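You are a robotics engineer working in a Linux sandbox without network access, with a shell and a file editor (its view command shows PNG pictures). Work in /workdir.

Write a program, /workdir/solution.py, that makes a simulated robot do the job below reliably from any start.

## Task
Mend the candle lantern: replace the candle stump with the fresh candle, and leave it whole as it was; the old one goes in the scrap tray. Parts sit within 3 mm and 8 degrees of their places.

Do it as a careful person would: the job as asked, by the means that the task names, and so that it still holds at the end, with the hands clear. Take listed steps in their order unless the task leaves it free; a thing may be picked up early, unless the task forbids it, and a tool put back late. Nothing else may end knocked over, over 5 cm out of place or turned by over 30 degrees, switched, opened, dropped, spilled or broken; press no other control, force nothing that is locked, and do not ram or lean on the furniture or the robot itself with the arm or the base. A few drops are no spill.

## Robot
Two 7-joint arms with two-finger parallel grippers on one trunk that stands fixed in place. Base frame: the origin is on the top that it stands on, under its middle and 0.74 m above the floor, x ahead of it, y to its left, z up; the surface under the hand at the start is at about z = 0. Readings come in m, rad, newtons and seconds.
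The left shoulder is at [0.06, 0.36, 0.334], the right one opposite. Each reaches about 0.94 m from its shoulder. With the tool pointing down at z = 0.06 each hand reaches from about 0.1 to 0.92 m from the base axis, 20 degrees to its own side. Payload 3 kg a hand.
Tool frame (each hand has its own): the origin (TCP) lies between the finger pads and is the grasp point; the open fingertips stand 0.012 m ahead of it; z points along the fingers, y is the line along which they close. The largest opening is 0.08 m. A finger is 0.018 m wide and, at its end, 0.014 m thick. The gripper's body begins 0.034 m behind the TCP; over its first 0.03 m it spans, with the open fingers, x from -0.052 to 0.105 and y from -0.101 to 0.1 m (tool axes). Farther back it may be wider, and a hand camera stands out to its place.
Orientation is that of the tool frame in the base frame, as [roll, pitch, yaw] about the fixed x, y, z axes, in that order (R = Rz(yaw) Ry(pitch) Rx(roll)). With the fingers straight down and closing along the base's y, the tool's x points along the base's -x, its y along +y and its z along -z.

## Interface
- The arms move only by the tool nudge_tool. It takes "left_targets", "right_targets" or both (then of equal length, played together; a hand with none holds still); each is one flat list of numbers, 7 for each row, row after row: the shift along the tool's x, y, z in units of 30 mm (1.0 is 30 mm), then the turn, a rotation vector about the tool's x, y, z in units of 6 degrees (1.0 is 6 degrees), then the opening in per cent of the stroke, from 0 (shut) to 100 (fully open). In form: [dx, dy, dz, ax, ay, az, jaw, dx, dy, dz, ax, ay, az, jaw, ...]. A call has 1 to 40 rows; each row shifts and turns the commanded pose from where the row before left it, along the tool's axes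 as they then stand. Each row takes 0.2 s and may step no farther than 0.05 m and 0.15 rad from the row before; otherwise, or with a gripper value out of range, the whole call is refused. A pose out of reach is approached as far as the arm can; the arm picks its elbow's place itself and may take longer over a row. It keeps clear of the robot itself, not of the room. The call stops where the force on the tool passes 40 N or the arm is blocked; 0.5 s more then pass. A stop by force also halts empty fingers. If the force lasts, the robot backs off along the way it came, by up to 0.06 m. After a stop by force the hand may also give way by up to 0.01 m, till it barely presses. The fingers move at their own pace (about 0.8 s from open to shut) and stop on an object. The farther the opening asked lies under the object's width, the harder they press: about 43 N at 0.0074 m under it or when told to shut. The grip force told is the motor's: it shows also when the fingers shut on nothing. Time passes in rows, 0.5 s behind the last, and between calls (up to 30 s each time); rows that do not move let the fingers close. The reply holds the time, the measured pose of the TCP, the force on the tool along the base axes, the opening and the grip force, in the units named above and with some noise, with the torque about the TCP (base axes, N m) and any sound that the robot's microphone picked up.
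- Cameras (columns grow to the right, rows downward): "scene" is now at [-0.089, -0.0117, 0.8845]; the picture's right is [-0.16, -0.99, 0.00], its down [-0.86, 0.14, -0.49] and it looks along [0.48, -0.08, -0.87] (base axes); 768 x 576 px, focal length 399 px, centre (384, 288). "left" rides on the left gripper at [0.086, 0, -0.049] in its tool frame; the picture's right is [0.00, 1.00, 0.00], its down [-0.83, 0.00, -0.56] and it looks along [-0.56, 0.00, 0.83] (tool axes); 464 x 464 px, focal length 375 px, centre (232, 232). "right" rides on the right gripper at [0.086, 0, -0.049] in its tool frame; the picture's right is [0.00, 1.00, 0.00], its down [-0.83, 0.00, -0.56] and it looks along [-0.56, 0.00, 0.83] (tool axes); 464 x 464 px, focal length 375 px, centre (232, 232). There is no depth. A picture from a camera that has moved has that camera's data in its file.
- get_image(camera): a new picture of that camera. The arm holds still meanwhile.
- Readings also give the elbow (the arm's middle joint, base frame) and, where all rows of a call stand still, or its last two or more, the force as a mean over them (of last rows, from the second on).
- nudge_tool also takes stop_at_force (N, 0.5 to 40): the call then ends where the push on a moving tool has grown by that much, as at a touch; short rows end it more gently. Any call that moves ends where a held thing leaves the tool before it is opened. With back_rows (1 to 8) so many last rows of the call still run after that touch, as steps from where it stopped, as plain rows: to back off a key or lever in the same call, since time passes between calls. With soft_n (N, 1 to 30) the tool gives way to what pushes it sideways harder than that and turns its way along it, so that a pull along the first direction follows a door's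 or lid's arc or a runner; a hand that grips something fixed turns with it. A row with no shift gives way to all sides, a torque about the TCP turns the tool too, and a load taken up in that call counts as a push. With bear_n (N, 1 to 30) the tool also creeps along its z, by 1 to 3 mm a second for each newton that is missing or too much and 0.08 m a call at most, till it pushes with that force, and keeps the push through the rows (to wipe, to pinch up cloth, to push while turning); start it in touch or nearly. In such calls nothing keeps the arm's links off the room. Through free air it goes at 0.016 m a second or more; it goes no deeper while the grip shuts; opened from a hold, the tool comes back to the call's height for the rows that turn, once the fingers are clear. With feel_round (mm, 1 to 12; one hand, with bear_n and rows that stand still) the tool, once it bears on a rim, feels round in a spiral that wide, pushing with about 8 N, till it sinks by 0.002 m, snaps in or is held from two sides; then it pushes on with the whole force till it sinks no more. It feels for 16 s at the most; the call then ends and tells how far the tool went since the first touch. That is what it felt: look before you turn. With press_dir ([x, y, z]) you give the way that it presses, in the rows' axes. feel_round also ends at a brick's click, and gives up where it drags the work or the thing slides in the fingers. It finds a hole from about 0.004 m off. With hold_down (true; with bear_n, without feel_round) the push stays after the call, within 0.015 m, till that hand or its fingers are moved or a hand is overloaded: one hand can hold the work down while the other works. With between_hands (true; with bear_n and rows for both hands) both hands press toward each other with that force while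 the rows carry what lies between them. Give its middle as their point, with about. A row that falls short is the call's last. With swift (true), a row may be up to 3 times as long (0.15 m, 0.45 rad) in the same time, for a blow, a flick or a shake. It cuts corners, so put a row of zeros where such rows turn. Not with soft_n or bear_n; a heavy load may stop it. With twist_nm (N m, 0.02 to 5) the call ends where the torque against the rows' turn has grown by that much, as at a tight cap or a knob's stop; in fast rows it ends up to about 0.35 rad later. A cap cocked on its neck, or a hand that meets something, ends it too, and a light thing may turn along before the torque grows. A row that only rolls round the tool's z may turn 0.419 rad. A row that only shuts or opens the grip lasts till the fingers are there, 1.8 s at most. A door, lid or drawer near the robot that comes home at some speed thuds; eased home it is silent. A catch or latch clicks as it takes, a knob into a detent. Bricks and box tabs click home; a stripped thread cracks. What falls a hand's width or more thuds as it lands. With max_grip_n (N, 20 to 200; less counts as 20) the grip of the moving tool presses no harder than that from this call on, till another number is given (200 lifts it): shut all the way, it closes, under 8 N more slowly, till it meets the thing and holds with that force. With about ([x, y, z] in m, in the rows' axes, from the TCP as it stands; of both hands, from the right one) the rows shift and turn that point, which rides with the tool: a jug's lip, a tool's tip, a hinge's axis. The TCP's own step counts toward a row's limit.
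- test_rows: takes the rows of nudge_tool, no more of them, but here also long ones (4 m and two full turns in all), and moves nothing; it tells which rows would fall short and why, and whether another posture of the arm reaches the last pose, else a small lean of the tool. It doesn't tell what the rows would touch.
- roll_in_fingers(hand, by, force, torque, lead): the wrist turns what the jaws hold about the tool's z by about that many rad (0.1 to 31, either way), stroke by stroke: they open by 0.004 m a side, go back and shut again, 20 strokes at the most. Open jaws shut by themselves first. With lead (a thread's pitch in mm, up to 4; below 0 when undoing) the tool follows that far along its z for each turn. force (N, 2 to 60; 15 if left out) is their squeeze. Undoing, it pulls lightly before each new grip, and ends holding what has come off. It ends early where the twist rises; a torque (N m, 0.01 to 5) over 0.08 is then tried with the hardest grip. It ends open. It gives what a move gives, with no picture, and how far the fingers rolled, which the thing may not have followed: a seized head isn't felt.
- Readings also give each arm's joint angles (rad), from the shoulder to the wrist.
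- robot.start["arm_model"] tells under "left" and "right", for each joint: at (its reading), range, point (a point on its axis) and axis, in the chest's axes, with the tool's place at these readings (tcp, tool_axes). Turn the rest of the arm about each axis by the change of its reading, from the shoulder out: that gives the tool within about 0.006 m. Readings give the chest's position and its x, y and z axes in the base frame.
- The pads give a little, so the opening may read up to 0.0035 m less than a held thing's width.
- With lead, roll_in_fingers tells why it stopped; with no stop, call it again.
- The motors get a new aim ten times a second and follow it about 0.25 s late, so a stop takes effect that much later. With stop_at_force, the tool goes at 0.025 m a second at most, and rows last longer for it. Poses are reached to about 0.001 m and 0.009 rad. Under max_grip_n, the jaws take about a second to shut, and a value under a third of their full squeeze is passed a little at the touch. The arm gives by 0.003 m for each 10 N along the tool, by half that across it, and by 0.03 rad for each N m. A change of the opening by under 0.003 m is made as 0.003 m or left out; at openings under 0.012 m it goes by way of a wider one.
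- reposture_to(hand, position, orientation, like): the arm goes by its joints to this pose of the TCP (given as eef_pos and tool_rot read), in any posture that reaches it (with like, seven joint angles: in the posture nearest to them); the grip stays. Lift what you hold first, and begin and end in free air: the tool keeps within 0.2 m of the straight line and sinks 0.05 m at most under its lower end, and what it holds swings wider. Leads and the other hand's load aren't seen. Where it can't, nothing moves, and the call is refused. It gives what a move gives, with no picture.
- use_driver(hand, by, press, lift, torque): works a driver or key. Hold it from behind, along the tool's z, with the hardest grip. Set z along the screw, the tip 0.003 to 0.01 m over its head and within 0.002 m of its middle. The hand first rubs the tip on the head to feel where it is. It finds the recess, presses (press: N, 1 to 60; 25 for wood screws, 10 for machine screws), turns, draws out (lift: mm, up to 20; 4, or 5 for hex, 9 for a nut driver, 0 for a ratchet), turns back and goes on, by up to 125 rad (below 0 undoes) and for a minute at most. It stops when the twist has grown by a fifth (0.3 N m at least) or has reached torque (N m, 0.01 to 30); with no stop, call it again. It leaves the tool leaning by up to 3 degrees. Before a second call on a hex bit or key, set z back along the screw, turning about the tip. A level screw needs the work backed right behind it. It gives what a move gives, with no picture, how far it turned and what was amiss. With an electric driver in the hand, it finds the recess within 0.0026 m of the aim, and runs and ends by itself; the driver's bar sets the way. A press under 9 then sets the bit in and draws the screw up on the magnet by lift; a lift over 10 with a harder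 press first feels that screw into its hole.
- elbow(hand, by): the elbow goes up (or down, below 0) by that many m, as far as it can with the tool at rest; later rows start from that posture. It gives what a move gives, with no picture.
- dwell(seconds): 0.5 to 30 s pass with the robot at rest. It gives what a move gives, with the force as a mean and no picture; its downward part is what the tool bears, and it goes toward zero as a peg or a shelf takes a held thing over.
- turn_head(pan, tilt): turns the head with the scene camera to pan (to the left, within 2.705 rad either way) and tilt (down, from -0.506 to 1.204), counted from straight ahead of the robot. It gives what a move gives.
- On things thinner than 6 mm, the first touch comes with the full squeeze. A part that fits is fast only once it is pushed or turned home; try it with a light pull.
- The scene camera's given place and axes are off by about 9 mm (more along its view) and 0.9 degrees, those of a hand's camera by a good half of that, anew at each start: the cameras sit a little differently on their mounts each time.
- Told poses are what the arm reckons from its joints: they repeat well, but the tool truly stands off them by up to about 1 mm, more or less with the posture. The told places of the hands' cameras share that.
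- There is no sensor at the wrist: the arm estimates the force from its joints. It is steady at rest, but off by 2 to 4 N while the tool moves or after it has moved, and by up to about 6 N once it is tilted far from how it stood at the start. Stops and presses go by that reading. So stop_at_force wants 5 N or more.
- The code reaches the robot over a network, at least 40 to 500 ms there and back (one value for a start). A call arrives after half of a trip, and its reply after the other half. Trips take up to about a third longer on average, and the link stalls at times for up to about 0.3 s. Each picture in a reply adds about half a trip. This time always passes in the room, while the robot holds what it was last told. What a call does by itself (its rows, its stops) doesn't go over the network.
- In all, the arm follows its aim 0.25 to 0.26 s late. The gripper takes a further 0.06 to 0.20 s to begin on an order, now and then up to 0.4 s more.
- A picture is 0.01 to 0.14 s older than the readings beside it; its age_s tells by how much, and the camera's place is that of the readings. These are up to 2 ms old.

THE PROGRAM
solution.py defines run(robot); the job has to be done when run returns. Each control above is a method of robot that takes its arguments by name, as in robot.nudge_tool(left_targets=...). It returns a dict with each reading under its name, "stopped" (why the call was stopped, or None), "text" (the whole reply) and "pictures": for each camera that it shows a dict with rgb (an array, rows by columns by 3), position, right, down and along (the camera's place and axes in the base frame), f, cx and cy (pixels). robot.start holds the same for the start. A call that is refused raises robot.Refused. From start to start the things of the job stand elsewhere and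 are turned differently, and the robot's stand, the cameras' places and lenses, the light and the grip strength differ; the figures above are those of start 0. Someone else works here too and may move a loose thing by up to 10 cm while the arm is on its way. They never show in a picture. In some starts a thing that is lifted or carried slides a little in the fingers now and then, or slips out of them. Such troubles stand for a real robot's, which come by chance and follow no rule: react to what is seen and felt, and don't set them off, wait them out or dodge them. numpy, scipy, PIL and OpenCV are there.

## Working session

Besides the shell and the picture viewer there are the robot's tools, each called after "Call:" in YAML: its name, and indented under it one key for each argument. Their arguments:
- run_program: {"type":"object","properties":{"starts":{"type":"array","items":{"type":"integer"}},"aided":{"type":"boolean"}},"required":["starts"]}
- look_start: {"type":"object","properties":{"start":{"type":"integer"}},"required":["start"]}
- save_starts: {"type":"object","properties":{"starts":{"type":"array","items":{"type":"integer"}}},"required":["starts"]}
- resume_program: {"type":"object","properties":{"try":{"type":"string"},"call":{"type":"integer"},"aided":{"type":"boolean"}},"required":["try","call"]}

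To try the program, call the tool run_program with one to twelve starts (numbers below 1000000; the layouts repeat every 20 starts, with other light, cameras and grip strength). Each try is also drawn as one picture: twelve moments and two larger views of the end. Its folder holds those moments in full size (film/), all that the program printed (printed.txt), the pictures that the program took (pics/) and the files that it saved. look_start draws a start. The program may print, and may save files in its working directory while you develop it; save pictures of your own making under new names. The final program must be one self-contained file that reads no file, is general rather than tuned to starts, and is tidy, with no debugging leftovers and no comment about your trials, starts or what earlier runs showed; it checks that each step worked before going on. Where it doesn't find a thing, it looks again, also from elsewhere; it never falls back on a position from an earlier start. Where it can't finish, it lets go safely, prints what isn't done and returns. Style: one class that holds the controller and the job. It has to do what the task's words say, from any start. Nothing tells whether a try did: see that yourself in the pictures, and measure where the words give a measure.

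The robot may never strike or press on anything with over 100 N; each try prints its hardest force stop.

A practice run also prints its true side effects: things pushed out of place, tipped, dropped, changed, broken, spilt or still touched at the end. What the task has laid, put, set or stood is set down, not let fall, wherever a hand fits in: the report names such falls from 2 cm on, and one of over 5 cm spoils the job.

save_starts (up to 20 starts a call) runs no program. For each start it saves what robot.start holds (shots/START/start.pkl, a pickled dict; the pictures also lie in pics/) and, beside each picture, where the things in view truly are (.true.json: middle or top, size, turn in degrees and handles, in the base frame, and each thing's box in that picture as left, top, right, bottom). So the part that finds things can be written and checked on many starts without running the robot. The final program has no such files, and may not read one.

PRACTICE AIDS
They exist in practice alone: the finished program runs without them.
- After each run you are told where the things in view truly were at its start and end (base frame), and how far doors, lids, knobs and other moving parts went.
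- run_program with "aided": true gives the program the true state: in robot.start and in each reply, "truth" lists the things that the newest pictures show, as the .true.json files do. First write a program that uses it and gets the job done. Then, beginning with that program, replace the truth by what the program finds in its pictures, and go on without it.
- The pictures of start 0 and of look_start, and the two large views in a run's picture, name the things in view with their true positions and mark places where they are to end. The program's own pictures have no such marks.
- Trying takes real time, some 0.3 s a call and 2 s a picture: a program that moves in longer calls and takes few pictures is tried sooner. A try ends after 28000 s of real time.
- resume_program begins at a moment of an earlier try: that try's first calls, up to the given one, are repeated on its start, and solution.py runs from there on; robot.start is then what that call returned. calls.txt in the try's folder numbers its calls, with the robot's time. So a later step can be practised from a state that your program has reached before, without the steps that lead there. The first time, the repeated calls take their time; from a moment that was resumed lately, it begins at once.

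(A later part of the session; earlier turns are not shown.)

```bash
cd /workdir && cat src/d_job.py src/e_run.py
```

```text
    # ---------------------------------------------------------------- finding things

    def overview(self, pan=0.0):
        """A picture of the table from the head, with both arms out of the way."""
        for hand in SIDE:
            self.stow(hand)
            self.make_way(hand, SHOULDER[hand] + (0.2, -0.15 * SIDE[hand]))
        self.call("turn_head", pan=pan, tilt=1.1)
        return self.look("scene")

    def survey(self):
        """Find everything roughly, and the bare parts of the table."""
        areas = {"leaflet": (upright(0.58, 0, 0, -np.pi / 2), 0.3), "foot": (upright(0.35, 0, 0), 0.5),
                 "tray": (upright(0.35, 0, 0, np.pi / 2), 0.55), "candle": (upright(0.35, 0, 0), 0.55)}
        for pan in (0.0, -0.4, 0.4):
            view = self.overview(pan)
            for name in [name for name in areas if name not in self.at]:
                pose, share = self.scan(view, name, *areas[name])
                if share > 0.35:
                    self.at[name] = pose
                    self.at.update({part: pose @ upright(0, 0, SEAT_HEIGHT[part]) for part in self.stack(name)[1:]})
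            self.bare = self.bare if self.bare is not None else self.bare_places(view)
            if all(name in self.at for name in areas):
                return
        missing = [name for name in ("foot", "tray", "candle") if name not in self.at]
        if missing:
            raise RuntimeError("can't find the " + " or the ".join(missing))

    def bare_places(self, view):
        """Places that have nothing but the table's colour for 6 cm around."""
        points = grid(np.arange(0.04, 0.72, 0.01), np.arange(-0.6, 0.605, 0.01), [0]).reshape(68, -1, 3)
        colour = self.sample(view["tones"], self.project(view, points))[..., :2]
        table = np.nanmedian(colour[8:40, 20:-20].reshape(-1, 2), 0)
        bare = (np.abs(colour - table) < 0.07).all(2).astype(np.uint8)
        bare = cv2.erode(bare, cv2.getStructuringElement(cv2.MORPH_ELLIPSE, (13, 13)), borderValue=0)
        return points[::2, ::2, :2][bare[::2, ::2] > 0]

    def viewpoint(self, name, z, back=0.0, aside=0.0):
        """The easiest pose of the hand from which it sees a thing."""
        xy = self.at[name][:2, 3]
        poses = [upright(*xy, z, yaw) @ upright(-back, aside, 0) for yaw in np.radians(np.arange(0, 360, 15))]
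        return max(poses, key=lambda pose: self.ease(self.hand, pose[:2, 3], z, np.array([yaw_of(pose)]))[0]
                   + min(0, self.slack(self.hand, pose[:2, 3]))
                   - 0.002 * abs(wrap(yaw_of(pose) - yaw_of(self.pose()))))

    def anchor(self, name):
        """The thing by which a part is measured: the foot gives the place of the seated glass and stump."""
        return "foot" if name in {"chimney", "stump"} - self.handled else name

    def look_round(self, name):
        """Look for a thing from above, and from other sides if it isn't seen. Tells whether it was."""
        z = max(CRUISE, self.at[name][2, 3] + 0.15)
        stances = [(z, 0.06, 0), (z, 0.15, 0), (z, 0.06, 0.13), (z, 0.06, -0.13)]
        if name == "candle" and self.on[name] == "foot":  # its brass pan is only made out from close by there
            stances.insert(0, (0.135, 0, 0))
        for stance in stances:
            self.travel(self.viewpoint(name, *stance), within=0.1)
            self.unwind()
            view = self.look()
            if all(self.spot(view, thing) for thing in dict.fromkeys((self.stack(name)[0], self.anchor(name)))):
                if name in self.handled:
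                    self.settle(name)
                return True
        return False

    def find(self, name, hand=None):
        """Find a thing with a hand that reaches it, or else with the head."""
        hands = self.reachers(self.at[name][:2, 3])
        self.use(hand or (self.hand if self.hand in hands else hands[0]))
        if self.hand not in self.calibrated:
            self.calibrate(name)
        if not self.look_round(name):
            self.spot(self.overview(), self.anchor(name), 0.4)
            raise RuntimeError(f"the {name} isn't where it was")

    def survey_poses(self, name):
        """Poses from which the working hand sees a thing: from high up, then from all round."""
        yield self.viewpoint(name, CRUISE + 0.04, back=0.07)
        xy = self.at[name][:2, 3]
        z = max(self.top(part) for part in self.stack(name)) + (0.2 if name == "tray" else 0.065)
        yaws = self.polar(self.hand, *xy, 0)[1] + SIDE[self.hand] * np.linspace(TWIST[0] + 0.2, TWIST[1] - 0.2, 15)
        ease = self.ease(self.hand, xy, z, yaws)
        yaws = yaws[ease >= min(0.02, np.median(ease))]
        middle = yaws[len(yaws) // 2]
        for yaw, back, aside in ((middle, 0.07, 0), (yaws[0], 0.01, 0), (middle, 0.01, 0.04),
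                                 (middle, 0.01, -0.04), (yaws[-1], 0.01, 0)):
            pose = upright(*xy, z, yaw) @ upright(-back, aside, 0)
            if self.slack(self.hand, pose[:2, 3]) > min(0, self.slack(self.hand, xy)) - 0.03:
                yield pose

    def calibrate(self, wanted):
        """Work out how the working hand's camera sits on its mount, from several views of a clear-cut thing."""
        name = next((name for name in ("foot", "candle", "cap", "tray") if self.stack(name)[0] == name
                     and self.slack(self.hand, self.at[name][:2, 3]) > 0), self.stack(wanted)[0])
        before, sightings, agreeing = self.at[name], [], []
        parts = [name] + ["cap"] * ("cap" not in self.handled and name == "foot")
        shifts = grid(*[np.arange(-8, 9) * 0.002] * 2, [0])
        self.mount[self.hand] = np.eye(4)
        for stance in self.survey_poses(name):
            self.travel(stance, within=0.15)
            self.unwind()
            view = self.look()
            if not sightings:
                self.spot(view, name)
            for part in parts:
                anchors = [upright(0, 0, z) @ self.at[part] for z in (-0.009, 0, 0.009)]
                freedom = np.vstack([self.standing(part), [0, 0, 0.01, 0, 0, 0]])
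                pose, share = self.search(view, self.unhidden(view, part), part, anchors, shifts, freedom)
                if share > 0.4:
                    seen = np.linalg.solve(view["pose"] @ self.mount[self.hand], pose[:, 3])[:3]
                    sightings.append((view["pose"], seen, self.at[part][2, 3]))
                    agreeing = self.adjust_mount(name, sightings)
        if len(agreeing) < 3 * len(parts) + 1:
            self.spot(self.overview(), name, 0.4)
            raise RuntimeError(f"the views of the {name} don't agree")
        self.adjust_mount(name, agreeing)
        if not self.calibrated:
            offset = upright(*(self.at[name] - before)[:3, 3].clip(-0.035, 0.035))
            for other in set(self.at) - set(self.stack(name)):
                self.at[other] = offset @ self.at[other]
            self.bare = self.bare + offset[:2, 3]
        self.calibrated.add(self.hand)

    def adjust_mount(self, name, sightings):
        """Take the camera's offset and the thing's place that fit the sightings best; give those that agree.
        A sighting is the camera's told pose, a point of the thing's axis as it saw it, and that point's height."""
        spread = np.array([0.004, 0.004, 0.007, 0.008, 0.008, 0.008])
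        eyes, seen, heights = map(np.array, zip(*sightings))
        distance = np.linalg.norm(seen, axis=1, keepdims=True)
        rays, doubt_in_depth = seen / distance, 1 - 1 / np.hypot(1, 25 * distance ** 2)

        def misses(x):
            points = np.array([[*x[6:] / 1000, z, 1] for z in heights])
            miss = np.linalg.solve(eyes @ motion(x[:6] * spread), points[..., None])[:, :3, 0] - seen
            return 1000 * (miss - doubt_in_depth * rays * (miss * rays).sum(1, keepdims=True))

        x = least_squares(lambda x: np.r_[misses(x).ravel(), x[:6]], np.r_[np.zeros(6), 1000 * self.at[name][:2, 3]],
                          loss="soft_l1", f_scale=2).x
        self.mount[self.hand] = motion(x[:6] * spread)
        self.believe(name, upright(*x[6:] / 1000, self.at[name][2, 3], yaw_of(self.at[name])))
        return [sighting for sighting, miss in zip(sightings, misses(x)) if np.linalg.norm(miss) < 4]

    def top(self, name):
        return apply(self.at[name], self.clouds[name])[:, 2].max()

    # ---------------------------------------------------------------- choosing places

    def tray_spot(self, hand):
        """The pose in the tray nearest its middle that the hand reaches well."""
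        spots = [self.at["tray"] @ upright(x, 0, TRAY_FLOOR) for x in np.linspace(-0.035, 0.035, 15)]
        best = max(spots, key=lambda pose: min(self.slack(hand, pose[:2, 3]), 0.04)
                   - 0.1 * np.linalg.norm((pose - self.at["tray"])[:2, 3]))
        return upright(*best[:3, 3])

    def free_spot(self, name, hands):
        """A bare place that these hands reach, near the thing and by a clear way, but clear of the work to come."""
        ways = np.linspace(self.at[name][:2, 3], self.bare, 12)
        score = -0.3 * np.linalg.norm(ways[-1] - ways[0], axis=1)
        for hand in hands:
            score += 10 * np.minimum(self.slack(hand, self.bare) - 0.04, 0)
        for other, cloud in self.obstacles():
            if other != name and self.on.get(other) != "foot":
                apart = KDTree(cloud[:, :2]).query(ways)[0]
                wanted = 0.19 if "chimney" in (name, other) and other in ("foot", "candle", "chimney") else 0.12
                wanted += {"arm base": 0.06, "mast": 0.015}.get(other, 0)
                score += 10 * np.minimum(apart[-1] - wanted + 0.04, 0) + 2 * np.minimum(apart[-1] - wanted, 0)
                score += 2 * np.minimum(apart.min(0) - 0.09, 0) * (name == "chimney")
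        if name not in SQUARE:
            ends = [self.at["candle"], self.tray_spot("left")]
            if name == "cap":
                ends.append(self.free_spot("chimney", hands) if self.on["chimney"] == "foot" else self.at["chimney"])
            for end in ends:
                apart = KDTree(np.linspace(self.at["foot"][:2, 3], end[:2, 3], 12)).query(self.bare)[0]
                score += np.minimum(apart - (0.2 if name == "chimney" else 0.13), 0)
        return upright(*self.bare[score.argmax()], 0, yaw_of(self.at[name]))

    def seat(self, name):
        """Where a part belongs in the lantern."""
        return self.at["foot"] @ upright(0, 0, SEAT_HEIGHT[name], 0 if name in SQUARE else -(self.spin or 0))

    def destination(self, name, goal, hand):
        """What this hand can bring a part to, and its pose there: the goal, or a place to hand it over."""
        if goal == "table":
            return goal, self.free_spot(name, [hand])
        pose = self.tray_spot(hand) if goal == "tray" else self.seat(name)
        if hand in self.reachers(pose[:2, 3]):
            return goal, pose
        return "table", self.free_spot(name, SIDE)

    def spins(self, name, onto, pose, hand, turn):
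        """Rate the spins that a part may be given at a pose, for a hand that is turned by `turn` against it."""
        count = 4 if name in SQUARE and onto == "foot" else 24
        spins = np.arange(count) * 2 * np.pi / count
        leave_out = [name] + (self.stack("foot") if onto == "foot" else [])
        ease = self.ease(hand, pose[:2, 3], pose[2, 3] + GRIP_HEIGHT[name], yaw_of(pose) + spins + turn, leave_out)
        if name not in SQUARE:
            ease[0] += 0.01
        return spins[ease.argmax()], ease.max()

    def grips(self, name, hand):
        """Turns of the hand against a part, each with its ease and with how far askew or aslant it would grip."""
        pose = self.at[name]
        turns = np.radians(np.arange(0, 360, 15))
        askew = np.abs(wrap(turns, np.pi / 2)) * (name in SQUARE)
        allowed = askew < (0.01 if self.on[name] == "foot" else 0.6)
        ease = self.ease(hand, pose[:2, 3], pose[2, 3] + GRIP_HEIGHT[name], yaw_of(pose) + turns, self.stack(name))
        aslant = np.abs(pose[2, 1] * np.cos(turns) - pose[2, 0] * np.sin(turns))
        return zip(turns[allowed], ease[allowed], (askew + 0.3 * aslant)[allowed])

    def plan(self, name, goal):
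        """Whether there is room at a part, and the hand and its turn that suit both taking and setting it down."""
        xy, options = self.at[name][:2, 3], []
        for hand in SIDE:
            strained = hand not in self.reachers(xy)
            if strained and self.slack(hand, xy) < -0.02:
                continue
            onto, target = self.destination(name, goal, hand)
            for turn, ease, askew in self.grips(name, hand):
                setting = self.spins(name, onto, target, hand, turn)[1]
                merit = min(ease, setting) + 0.3 * (ease + setting) + 0.1 * (onto == goal) + 0.04 * (hand == self.hand)
                options.append((ease > 0.002, merit - 0.2 * strained - askew, hand, turn))
        has_room, _, hand, turn = max(options)
        return has_room, hand, turn

    def making_room(self, name, goal):
        """Steps that would give a hand more room at a part."""
        for part in ("chimney", "cap"):
            if part != name and np.linalg.norm((self.at[part] - self.at[name])[:2, 3]) < 0.22:
                if self.on[part] == "table":
                    return [(part, "table")]
                if name == "cap":
                    return [(part, "table"), (name, "table")] + [(part, "foot")] * (goal == "foot")
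        raise RuntimeError(f"there is no room for a hand at the {name}")

    # ---------------------------------------------------------------- handling

    def recheck(self, view, name):
        """Measure a thing again, and raise if it has gone or moved far."""
        before = self.at[name]
        if not self.spot(view, name):
            raise RuntimeError(f"lost sight of the {name}")
        shift = np.linalg.norm((self.at[name] - before)[:2, 3])
        if shift > 0.012:
            raise RuntimeError(f"the {name} has moved by {shift:.3f} m")

    def pick(self, name, turn):
        def grip(above=0.0):
            return self.at[name] @ upright(0, 0, GRIP_HEIGHT[name] + above, turn)

        hover = self.top(name) + 0.05 - grip()[2, 3]
        self.travel(grip(hover))
        self.move(grip(hover))
        self.recheck(self.look(), self.anchor(name))
        self.move(grip(hover - 0.025), within=0.001)
        self.move(grip(), within=0.0015, stop_at_force=14)
        if self.on[name] != "rim":
            self.recheck(self.look(), self.anchor(name))
            self.move(grip(), within=0.0008)
        self.set_jaw(0)
        self.handled.add(name)
        if not -0.006 < self.gap() - GRIP_WIDTH[name] < (0.02 if name in SQUARE else 0.006):
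            raise RuntimeError(f"the fingers closed to {self.gap():.4f} m, not on the {name}")
        self.grasp = np.linalg.inv(self.pose()) @ self.at[name]
        self.grasp[1, 3] = 0
        askew = name in SQUARE and self.gap() > GRIP_WIDTH[name] + 0.0015
        self.sure_grip = self.on[name] == "table" and not askew
        if name in SQUARE and not askew:
            self.grasp = self.grasp @ upright(0, 0, 0, -wrap(yaw_of(self.grasp), np.pi / 2))
        self.held, self.on[name], self.sunk = name, "hand", 0.0
        self.lift_to(self.pose()[2, 3] + 0.02, step=0.008)
        self.rise_clear()
        self.spot_held(self.look())

    def fetch(self, name, goal, doubtful):
        """Take a part up with the hand that suits it, after a look at where it is to go if that is in doubt.
        Tells whether there was room for that."""
        has_room, hand, turn = self.plan(name, goal)
        doubtful = doubtful and self.destination(name, goal, hand)[0] != "table"
        if has_room and (hand != self.hand or doubtful):
            for thing in [goal] * doubtful + [name]:
                self.find(thing, hand)
            has_room, hand, turn = self.plan(name, goal)
        if has_room:
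            if hand != self.hand:
                raise RuntimeError(f"the {name} needs the other hand")
            self.pick(name, turn)
        return has_room

    def hand_at(self, pose, above=0.0):
        """The pose of the hand that brings the held part to a pose, or over it."""
        return upright(0, 0, above) @ pose @ np.linalg.inv(self.grasp)

    def touch_down(self, goal):
        """Lower the hand till its load bears. Gives how far above the goal that was."""
        for force in (8, 14):
            touched = self.follow([upright(0, 0, -self.sunk - 0.014) @ goal], step=0.0015, stop_at_force=force)
            above = (self.pose() - goal)[2, 3]
            if not touched or above < 0.002:
                break
        return above

    def insert(self, spin):
        """Fit the held part into the lantern, and tell whether it sank to the depth of its seat. Each place is
        first tried lightly, so that a part which catches neither tips in the fingers nor drags the foot."""
        def stance(above, aside=(0, 0)):
            return self.hand_at(self.seat(self.held) @ spin, above) @ upright(*aside, 0)

        def height():
            return (self.pose() - stance(0))[2, 3]

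        view = self.look()
        self.spot_held(view)
        self.recheck(view, "foot")
        self.move(stance(max(height(), 0.018)), within=0.001)
        self.move(stance(0.018), step=0.005, within=0.001, stop_at_force=14)
        view = self.look()
        self.spot_held(view)
        self.spot(view, "foot", 0.01)
        rim = SEAT_DEPTH[self.held]
        for aside in SPIRAL * SPIRAL_SCALE[self.held]:
            self.move(stance(rim + 0.002, aside), step=0.004, within=0.0004, stop_at_force=14)
            self.follow([stance(rim - 0.0022, aside)], step=0.001, stop_at_force=10)
            if height() < rim - 0.0011:
                above = self.touch_down(stance(0, aside))
                if any(-0.005 < above + slide < (0.003 if self.sunk else 0.0015) for slide in (0, self.sunk)):
                    return True
            self.lift_to(stance(rim + 0.002)[2, 3], within=0.002)
        return False

    def place(self, goal):
        """Set the held part down at the goal, or on the table if it doesn't go there."""
        name = self.held
        onto, target = self.destination(name, goal, self.hand)
        spin, ease = self.spins(name, onto, target, self.hand, -yaw_of(self.grasp))
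        if (ease <= 0 and onto != "table") or (onto == "foot" and not self.sure_grip):
            return self.place("table")
        spin = upright(0, 0, 0, spin)
        self.travel(self.hand_at(target @ spin, 0.02))
        if onto != "foot":
            self.spot_held(self.look())
            if self.touch_down(self.hand_at(target @ spin)) > (0.012 if onto == "tray" else 0.032):
                raise RuntimeError(f"the {name} came to rest too high")
        elif not self.insert(spin):
            print(f"The {name} doesn't sink into its seat; taking a new grip.")
            self.rise_clear()
            return self.place("table")
        self.held = None
        self.settle(name)
        if (name, onto) == ("chimney", "foot"):
            self.handled.discard(name)
        self.set_jaw(GRIP_WIDTH[name] + 0.016)
        self.lift_to(max(self.top(name) + 0.02, self.pose()[2, 3]), step=0.015)
        self.jaw = 100.0
        self.lift_to(self.top(name) + 0.07)

    def is_set(self, name, goal):
        """Whether a part was seen where it should be. The glass is the hardest to measure."""
        if self.on[name] != goal or goal != "foot":
            return self.on[name] == goal
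        miss = between(self.seat(name), self.at[name])
        askew = abs(wrap(miss[5], np.pi / 2)) * (name in SQUARE)
        return np.hypot(*miss[:2]) < (0.007 if name == "chimney" else 0.004) and askew < 0.12

    def back_off(self):
        """Go straight up to where the hand, and what it holds, is clear."""
        if not self.held:
            self.set_jaw(0.08)
        self.rise_clear()

    def transfer(self, name, goal):
        """Bring a part to the table, the tray or the foot, and see that it is there.
        If there is no room to take it, give the steps that are to be done instead."""
        placed, troubles = False, 0
        for _ in range(14):
            try:
                if troubles:
                    self.back_off()
                if self.held and troubles in (1, 2) and self.destination(name, goal, self.hand)[0] != "table":
                    self.look_round(goal)
                if not self.held:
                    self.find(name)
                    if (placed or goal == "tray") and self.is_set(name, goal):
                        return []
                    placed = False
                    if not self.fetch(name, goal, goal == "tray" or troubles > 0):
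                        return self.making_room(name, goal) + [(name, goal)]
                    troubles = 0
                self.place(goal if troubles < 2 else "table")
                placed = True
            except RuntimeError as trouble:
                print(f"Bringing the {name} to the {goal}: {trouble}.")
                troubles += 1
        raise RuntimeError(f"couldn't bring the {name} to the {goal}")

    # ---------------------------------------------------------------- the job

    def mend(self):
        steps = [("cap", "table"), ("chimney", "table"), ("stump", "tray"),
                 ("candle", "foot"), ("chimney", "foot"), ("cap", "foot")]
        try:
            self.survey()
            self.hand = max(SIDE, key=lambda hand: sum(
                weight * np.clip(self.slack(hand, pose[:2, 3]), 0, 0.04) for weight, pose in
                ((3, self.at["foot"]), (1, self.at["candle"]), (1, self.tray_spot(hand)))))
            for _ in range(16):
                if steps:
                    steps[:1] = self.transfer(*steps[0])
        except Exception as trouble:
            print(f"Stopped: {trouble}.")
        self.withdraw()
        if steps:
            print("Not done: " + ", ".join(f"the {name} to the {goal}" for name, goal in steps) + ".")
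        else:
            print("The lantern is whole again with the fresh candle; the stump is in the scrap tray.")

    def withdraw(self):
        """Set down whatever is still held, and take the hand clear."""
        try:
            self.back_off()
            if self.held:
                self.place("table")
            self.lift_to(max(self.pose()[2, 3], CRUISE + 0.08))
        except RuntimeError as trouble:
            print(f"While withdrawing: {trouble}")


def run(robot):
    LanternMender(robot).mend()
```

```bash
cd /workdir && cat src/b_vision.py
```

```text
class LanternMender:
    def __init__(self, robot):
        self.robot = robot
        self.reading = robot.start
        self.pieces = {name: [(material, self.rings(corner, rings)) for material, corner, rings in shape]
                       for name, shape in SHAPES.items()}
        self.pieces["lantern"] = self.pieces["foot"] + [(material, rings + (0, 0, SEAT_HEIGHT["cap"]))
                                                        for material, rings in self.pieces["cap"]]
        self.clouds = {name: self.cloud(name) for name in SHAPES}
        self.mount = {camera: np.eye(4) for camera in ("scene", "left", "right")}
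        self.calibrated = set()
        self.hand = "left"
        self.aim = {hand: self.pose(hand) for hand in SIDE}
        self.jaw = 100.0
        self.at = {}  # poses of the things
        self.on = {"cap": "foot", "chimney": "foot", "stump": "foot", "candle": "table"}
        self.held = None
        self.grasp = np.eye(4)  # pose of the held thing in the hand
        self.sunk = 0.0  # how far it has slid down since it was gripped
        self.sure_grip = False  # whether it was taken squarely, from the table
        self.handled = set()
        self.blocked = []  # poses that a hand has failed to reach
        self.spin = None  # the foot's yaw when it was first seen
        self.bare = None

    # ---------------------------------------------------------------- shapes

    @staticmethod
    def rings(corner, sizes):
        """Points round each ring of a piece: rectangles with rounded corners, or circles."""
        angles = np.arange(96) * np.pi / 48
        square = np.c_[np.cos(angles), np.sin(angles)]
        square /= np.abs(square).max(1, keepdims=True)
        rings = []
        for size in sizes:
            *half, offset, z = size if len(size) == 4 else (size[0], size[0], 0, size[1])
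            radius = min(corner, *half)
            core = np.clip(square * half, radius - np.array(half), np.array(half) - radius)
            out = square * half - core
            ring = core + radius * out / np.linalg.norm(out, axis=1, keepdims=True)
            rings.append(np.c_[ring + [0, offset], np.full(len(ring), z)])
        return np.array(rings) / 1000

    def cloud(self, name):
        """Points all over a thing, about 15 mm apart."""
        points = np.vstack([np.linspace(low, high, int((high - low)[0, 2] / 0.015) + 2).reshape(-1, 3)
                            for _, rings in self.pieces[name] for low, high in zip(rings, rings[1:])])
        points = points[np.argsort(-points[:, 2])]
        return points[np.unique(np.round(points[:, :2] / 0.012), axis=0, return_index=True)[1]]

    def stack(self, name):
        """A thing, what it sits on, and all else that sits there."""
        base = self.on[name] if self.on.get(name) in ("foot", "tray") else name
        return [base] + [part for part, under in self.on.items() if under == base]

    def believe(self, name, pose):
        """Take a new pose for a thing; what sits on it goes along."""
        for part, under in self.on.items():
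            if under == name and part in self.at:
                self.at[part] = pose @ np.linalg.inv(self.at[name]) @ self.at[part]
        self.at[name] = pose

    def rest(self, name, x, y, yaw):
        """What a loose part comes to lie on at a place, and its pose there: level, or leaning on a rim."""
        foot, tray = self.at["foot"], self.at["tray"]
        if np.linalg.norm(foot[:2, 3] - (x, y)) < (0.025 if name == "cap" else 0.005):
            return "foot", upright(x, y, SEAT_HEIGHT[name], yaw)
        edge = min((rings[0] for _, rings in self.pieces[name]), key=lambda ring: ring[0, 2])
        edge = apply(upright(0, 0, 0, yaw), edge)[:, :2]
        base = np.vstack([scale * edge for scale in np.linspace(0.9 if name == "chimney" else 0.1, 0.94, 10)])
        from_foot = np.linalg.norm(base + (x, y) - foot[:2, 3], axis=1)
        from_tray = (np.abs((base + (x, y) - tray[:2, 3]) @ tray[:2, :2]) - (0.1, 0.065)).max(1)
        ground = np.maximum(np.interp(from_foot, *FOOT_PROFILE), np.interp(from_tray, *TRAY_PROFILE))
        if ground.max() <= TRAY_FLOOR:
            return "tray" if from_tray.max() < 0 else "table", upright(x, y, ground.max(), yaw)
        z, along_x, along_y = linprog([1, 0, 0], -np.c_[np.ones(len(base)), base], -ground,
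                                      bounds=[(0, 1), (-0.55, 0.55), (-0.55, 0.55)]).x
        return "rim", motion([x, y, z, np.arctan(along_y), -np.arctan(along_x), 0]) @ upright(0, 0, 0, yaw)

    def settle(self, name):
        """Take a part that is out of the fingers to rest on what is under it; a lean that was seen is kept."""
        self.on[name], pose = self.rest(name, *self.at[name][:2, 3], yaw_of(self.at[name]))
        if self.on[name] != "rim" or self.at[name][2, 2] > 0.99:
            self.at[name] = pose

    # ---------------------------------------------------------------- pictures

    def look(self, camera=None):
        camera = camera or self.hand
        return self.develop(camera, self.call("get_image", camera=camera)["pictures"][camera])

    def develop(self, camera, picture):
        pose = np.eye(4)
        pose[:3] = np.stack([picture[key] for key in ("right", "down", "along", "position")], 1)
        light = np.log(cv2.GaussianBlur(picture["rgb"].astype(np.float32), (0, 0), 0.7) + 8)
        fingers = [self.pose() @ upright(0, side * (self.gap() / 2 + 0.016), 0)
                   for side in (-1, 1) if camera != "scene"]
        tones = light @ TONES.T
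        tones = np.dstack([tones, np.minimum(tones[..., 0], np.median(tones[..., 0]) + CEILING)])
        return {"camera": camera, "pose": pose, "f": picture["f"], "tones": tones,
                "centre": np.array([picture["cx"], picture["cy"]]) - 0.5, "fingers": fingers}

    def project(self, view, points, mount=None):
        eye = view["pose"] @ (self.mount[view["camera"]] if mount is None else mount)
        seen = (points - eye[:3, 3]) @ eye[:3, :3]
        return view["centre"] + view["f"] * seen[..., :2] / np.maximum(seen[..., 2:], 0.02)

    @staticmethod
    def sample(image, pixels):
        pixels = pixels.astype(np.float32)
        return cv2.remap(image, pixels[..., 0], pixels[..., 1], cv2.INTER_LINEAR, borderValue=(np.nan,) * 4)

    def unhidden(self, view, name):
        """The picture's tones, blanked where the fingers or other opaque things are, unless behind this thing."""
        eye = view["pose"][:3, 3]
        ignored = ["chimney"] + self.stack(name) * (name != "chimney")
        ignored += ["foot", "tray"] * (name in SQUARE and name in self.handled)
        things = [(other, self.at[other]) for other in self.at if other in (name, self.held) or other not in ignored]
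        things.sort(key=lambda thing: (thing[0] == self.held, -np.linalg.norm(thing[1][:3, 3] - eye)))
        hidden = np.zeros(view["tones"].shape[:2], np.uint8)
        for other, pose in things + [("finger", pose) for pose in view["fingers"]]:
            for _, rings in self.pieces[other] * (other != "chimney" or name != "chimney"):
                hull = cv2.convexHull(self.project(view, apply(pose, rings.reshape(-1, 3))).astype(np.int32))
                cv2.fillConvexPoly(hidden, hull, int(other != name))
                cv2.polylines(hidden, [hull], True, int(other != name), 25 if other == name else 5)
        tones = view["tones"].copy()
        tones[hidden > 0] = np.nan
        return tones

    def outline(self, view, name, pose, spacing):
        """Points of a thing's outlines in its own frame, their outward normals and their contrasts."""
        hulls = []
        for material, rings in self.pieces[name]:
            vertices = rings.reshape(-1, 3)
            pixels = self.project(view, apply(pose, vertices))
            order = cv2.convexHull(pixels.astype(np.float32), returnPoints=False)[:, 0]
            order = np.r_[order, order[0]]
            sides = np.diff(pixels[order], axis=0)
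            lengths = np.hypot(*sides.T) + 1e-9
            normals = sides[:, ::-1] * [1, -1] / lengths[:, None]
            hulls.append((material, vertices[order], np.r_[0, np.cumsum(lengths)], normals,
                          (pixels[order[1:]] * normals).sum(1)))
        found = []
        for index, (material, corners, run, normals, _) in enumerate(hulls):
            if not material:
                continue
            marks = np.linspace(0, run[-1], min(int(run[-1] / spacing) + 4, 500), endpoint=False)
            points = np.stack([np.interp(marks, run, axis) for axis in corners.T], 1)
            pixels = self.project(view, apply(pose, points))
            keep = np.ones(len(marks), bool)
            for other, (other_material, _, _, other_normals, limits) in enumerate(hulls):
                if other > index or (other < index and other_material[:5] == material[:5]):
                    keep &= (pixels @ other_normals.T - limits).max(1) > 0
            found.append(np.c_[points, normals[np.searchsorted(run, marks, "right") - 1],
                               np.tile(CONTRAST[material], (len(marks), 1))][keep])
        return np.split(np.vstack(found), [3, 5], axis=1)

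    def edges(self, view, tones, name, pose, reach):
        """Pair outline points with edges up to `reach` off; also give the share of the outline that lies on edges.
        The unit is a pixel, or more from close up. An edge counts for less if another lies just outside it."""
        points, normals, contrast = self.outline(view, name, pose, 3)
        placed = apply(pose, points)
        pixels = self.project(view, placed)
        unit = np.clip(0.18 / np.linalg.norm(placed - view["pose"][:3, 3], axis=1, keepdims=True), 1, 3)
        offsets = np.arange(-reach - 2, reach + 6.1, 0.5)
        across = self.sample(tones, pixels[:, None] + offsets[:, None] * (unit * normals)[:, None])
        cue = (across * contrast[:, None]).sum(2)
        slope, offsets = cue[:, :-4] - cue[:, 4:], offsets[2:-10]
        in_sight = np.isfinite(slope[:, np.abs(offsets).argmin()])
        slope = uniform_filter1d(np.nan_to_num(slope).clip(-2, 2), 3, axis=0).clip(0)
        strength = np.minimum(slope, 0.4 + 0.2 * slope)
        merit = strength[:, :-8] - 0.6 * np.maximum(strength[:, 6:-2], strength[:, 8:])
        peak = (merit * np.exp(-0.5 * (offsets / (1.5 * reach)) ** 2)).argmax(1)
        near = slope[:, :-8] ** 2 * (np.abs(offsets - offsets[peak, None]) <= 1.5) + 1e-12
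        offset = near @ offsets / near.sum(1)
        good = in_sight & (merit[np.arange(len(peak)), peak] > 0.15)
        found = pixels + offset[:, None] * unit * normals
        share = np.sum(good & (np.abs(offset) < 1.5)) / (in_sight.sum() + 10)
        return (view, points[good], (normals / unit)[good], found[good]), share

    def misfit(self, match, pose, mount=None):
        """How far the outline points lie from their edges, with large distances played down."""
        view, points, normals, found = match
        miss = ((self.project(view, apply(pose, points), mount) - found) * normals).sum(1)
        return miss / (1 + 2 * miss ** 2) ** 0.3

    def fit(self, view, tones, name, pose, freedom):
        """Draw a pose to the edges along the given motions; also give the share of the outline that fits."""
        x = np.zeros(len(freedom))
        for reach in (8, 5, 3, 3):
            match, _ = self.edges(view, tones, name, pose @ motion(x @ freedom), reach)
            x = least_squares(lambda x: np.r_[self.misfit(match, pose @ motion(x @ freedom)), x], x, max_nfev=12).x
        pose = pose @ motion(x @ freedom)
        return pose, self.edges(view, tones, name, pose, 3)[1]

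    def search(self, view, tones, name, anchors, shifts, freedom):
        """The best fit among the anchor poses, each shifted in all the given ways."""
        leads = []
        for anchor in anchors:
            points, normals, contrast = self.outline(view, name, anchor, 5)
            pick = slice(None, None, len(points) // 100 + 1)
            pixels = self.project(view, apply(anchor, points[pick]) + shifts[:, None])
            width = np.clip(np.median(np.linalg.norm(pixels[1] - pixels[0], axis=1)), 2, 8) * normals[pick]
            step = self.sample(tones, pixels - width) - self.sample(tones, pixels + width)
            step = (step * contrast[pick]).sum(2).clip(-0.3, 0.7)
            score = np.nansum(step, 1) / (np.isfinite(step).sum(1) + 0.3 * step.shape[1])
            if "leaflet" in self.at:  # nothing stands where the leaflet does
                places = apply(np.linalg.inv(self.at["leaflet"]), anchor[:3, 3] + shifts)
                score[(np.abs(places[:, :2]) < (0.21, 0.1)).all(1)] = -1
            leads.append((score.max(), upright(*shifts[score.argmax()]) @ anchor))
        leads.sort(key=lambda lead: -lead[0])
        return max((self.fit(view, tones, name, pose, freedom) for _, pose in leads[:4]), key=lambda fit: fit[1])

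    @staticmethod
    def standing(name):
        """The motions that are open to a thing that stands upright."""
        return np.diag([0.01, 0.01, 0, 0, 0, 0.2])[[0, 1] if name in ("foot", "chimney", "cap") else [0, 1, 5]]

    def scan(self, view, name, around, radius):
        """Search a square round a pose for a thing that stands at that height. The foot is sought with its cap on."""
        turns = {"stump": np.arange(-45, 45, 11.25), "candle": np.arange(-45, 45, 11.25),
                 "tray": np.arange(-90, 90, 12), "leaflet": np.arange(-42, 43, 7)}.get(name, [0])
        tile = np.arange(-8, 9) * np.clip(np.linalg.norm((view["pose"] - around)[:3, 3]) * 0.008, 0.002, 0.005)
        count = int(np.ceil(radius / np.ptp(tile) - 0.5))
        tiles = np.arange(-count, count + 1) * np.ptp(tile)
        anchors = [upright(x, y, 0) @ around @ upright(0, 0, 0, yaw)
                   for x, y, yaw in grid(tiles, tiles, np.radians(turns))]
        shape = "lantern" if name == self.on["cap"] == "foot" else name
        return self.search(view, self.unhidden(view, name), shape, anchors, grid(tile, tile, [0]), self.standing(name))

    def scan_rests(self, view, name, around):
        """Search near a pose for a part that may have come down on a rim."""
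        near, tile = np.arange(-4, 5) * 0.008, np.arange(-2, 3) * 0.002
        turns = np.radians(np.arange(-45, 45, 11.25)) if name in SQUARE else [0]
        anchors = [self.rest(name, *place)[1] for place in grid(near, near, turns) + [*around[:2, 3], yaw_of(around)]]
        return self.search(view, self.unhidden(view, name), name, anchors, grid(tile, tile, [0]), self.standing(name))

    def seat_yaw(self, view):
        """The turn that squares the foot with its ribs, or with the pan between them, and how clear that is."""
        filled = any(self.on[name] == "foot" for name in SQUARE)
        axis = np.arange(-110, 111) * 0.0004
        points = grid(axis, axis, [0.03 if filled else 0.02]).reshape(len(axis), len(axis), 3)
        patch = self.sample(self.unhidden(view, "foot"), self.project(view, apply(self.at["foot"], points)))
        patch = np.where(np.hypot(points[..., 0], points[..., 1]) < 0.042, patch[..., 2], np.nan)
        score = np.full(90, 1e-9)
        for degrees in range(180):
            turned = cv2.warpAffine(patch, cv2.getRotationMatrix2D((110, 110), -degrees, 1), patch.shape,
                                    borderValue=np.nan)
            score[degrees % 90] += np.sum(np.nansum((turned[2:] - turned[:-2]).clip(-0.3, 0.3), 1) ** 2)
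        off_peak = wrap(np.arange(90) - score.argmax(), 90)
        weight = (score - 0.5 * (score.max() + np.median(score))).clip(1e-12) * (np.abs(off_peak) < 6)
        turn = np.radians(wrap(score.argmax() + off_peak @ weight / weight.sum(), 90))
        return turn, score.max() / np.median(score)

    def spot(self, view, name, radius=0.13):
        """Measure a thing where it is believed to be, else search round there. Tells whether it was seen.
        A fit elsewhere must be better, and must not owe that to being mostly out of sight."""
        tones = self.unhidden(view, name)
        pose, share = self.fit(view, tones, name, self.at[name], self.standing(name))
        if share < 0.6:
            elsewhere, rival = self.scan(view, name, self.at[name], radius)
            if name in self.handled:
                elsewhere, rival = self.scan_rests(view, name, elsewhere if rival > share else pose)
            here, there = (len(self.edges(view, tones, name, guess, 1)[0][1]) for guess in (pose, elsewhere))
            if rival > share + 0.08 and there > here:
                pose, share = elsewhere, rival
        if share < (0.28 if name == "stump" else 0.38):
            return False
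        self.believe(name, pose)
        if name == "foot" and self.on["chimney"] == "table" and self.handled.isdisjoint(self.stack(name)):
            turn, clearness = self.seat_yaw(view)
            if clearness > 2:
                self.believe(name, pose @ upright(0, 0, 0, turn))
                self.spin = self.spin if self.spin is not None else yaw_of(self.at[name])
        return True

    def spot_held(self, view):
        """Measure whether the held thing has slid down, and how far a square one lies to one side."""
        name, believed = self.held, self.at[self.held]
        freedom = np.array([[*0.003 * self.grasp[1, :3], 0, 0, 0], [0, 0, 0.002, 0, 0, 0]])
        tones, shifts = self.unhidden(view, name), grid([0], [0], np.linspace(-0.003, 0.003, 5))
        pose, share = self.fit(view, tones, name, believed, freedom)
        anchors = [upright(0, 0, self.sunk - sunk) @ believed for sunk in np.arange(0, 0.032, 0.006)]
        elsewhere, rival = self.search(view, tones, name, anchors, shifts, freedom)
        if rival > share + 0.15:
            pose, share = elsewhere, rival
        if share > 0.4:
            _, aside, rise = (np.linalg.solve(self.pose(), pose) - self.grasp)[:3, 3]
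            sunk = self.sunk - rise
            sunk *= sunk > (0.009 if name == "chimney" else 0.004)
            self.grasp = upright(0, aside * (name in SQUARE), self.sunk - sunk) @ self.grasp
            self.sunk, self.at[name] = sunk, self.pose() @ self.grasp
```

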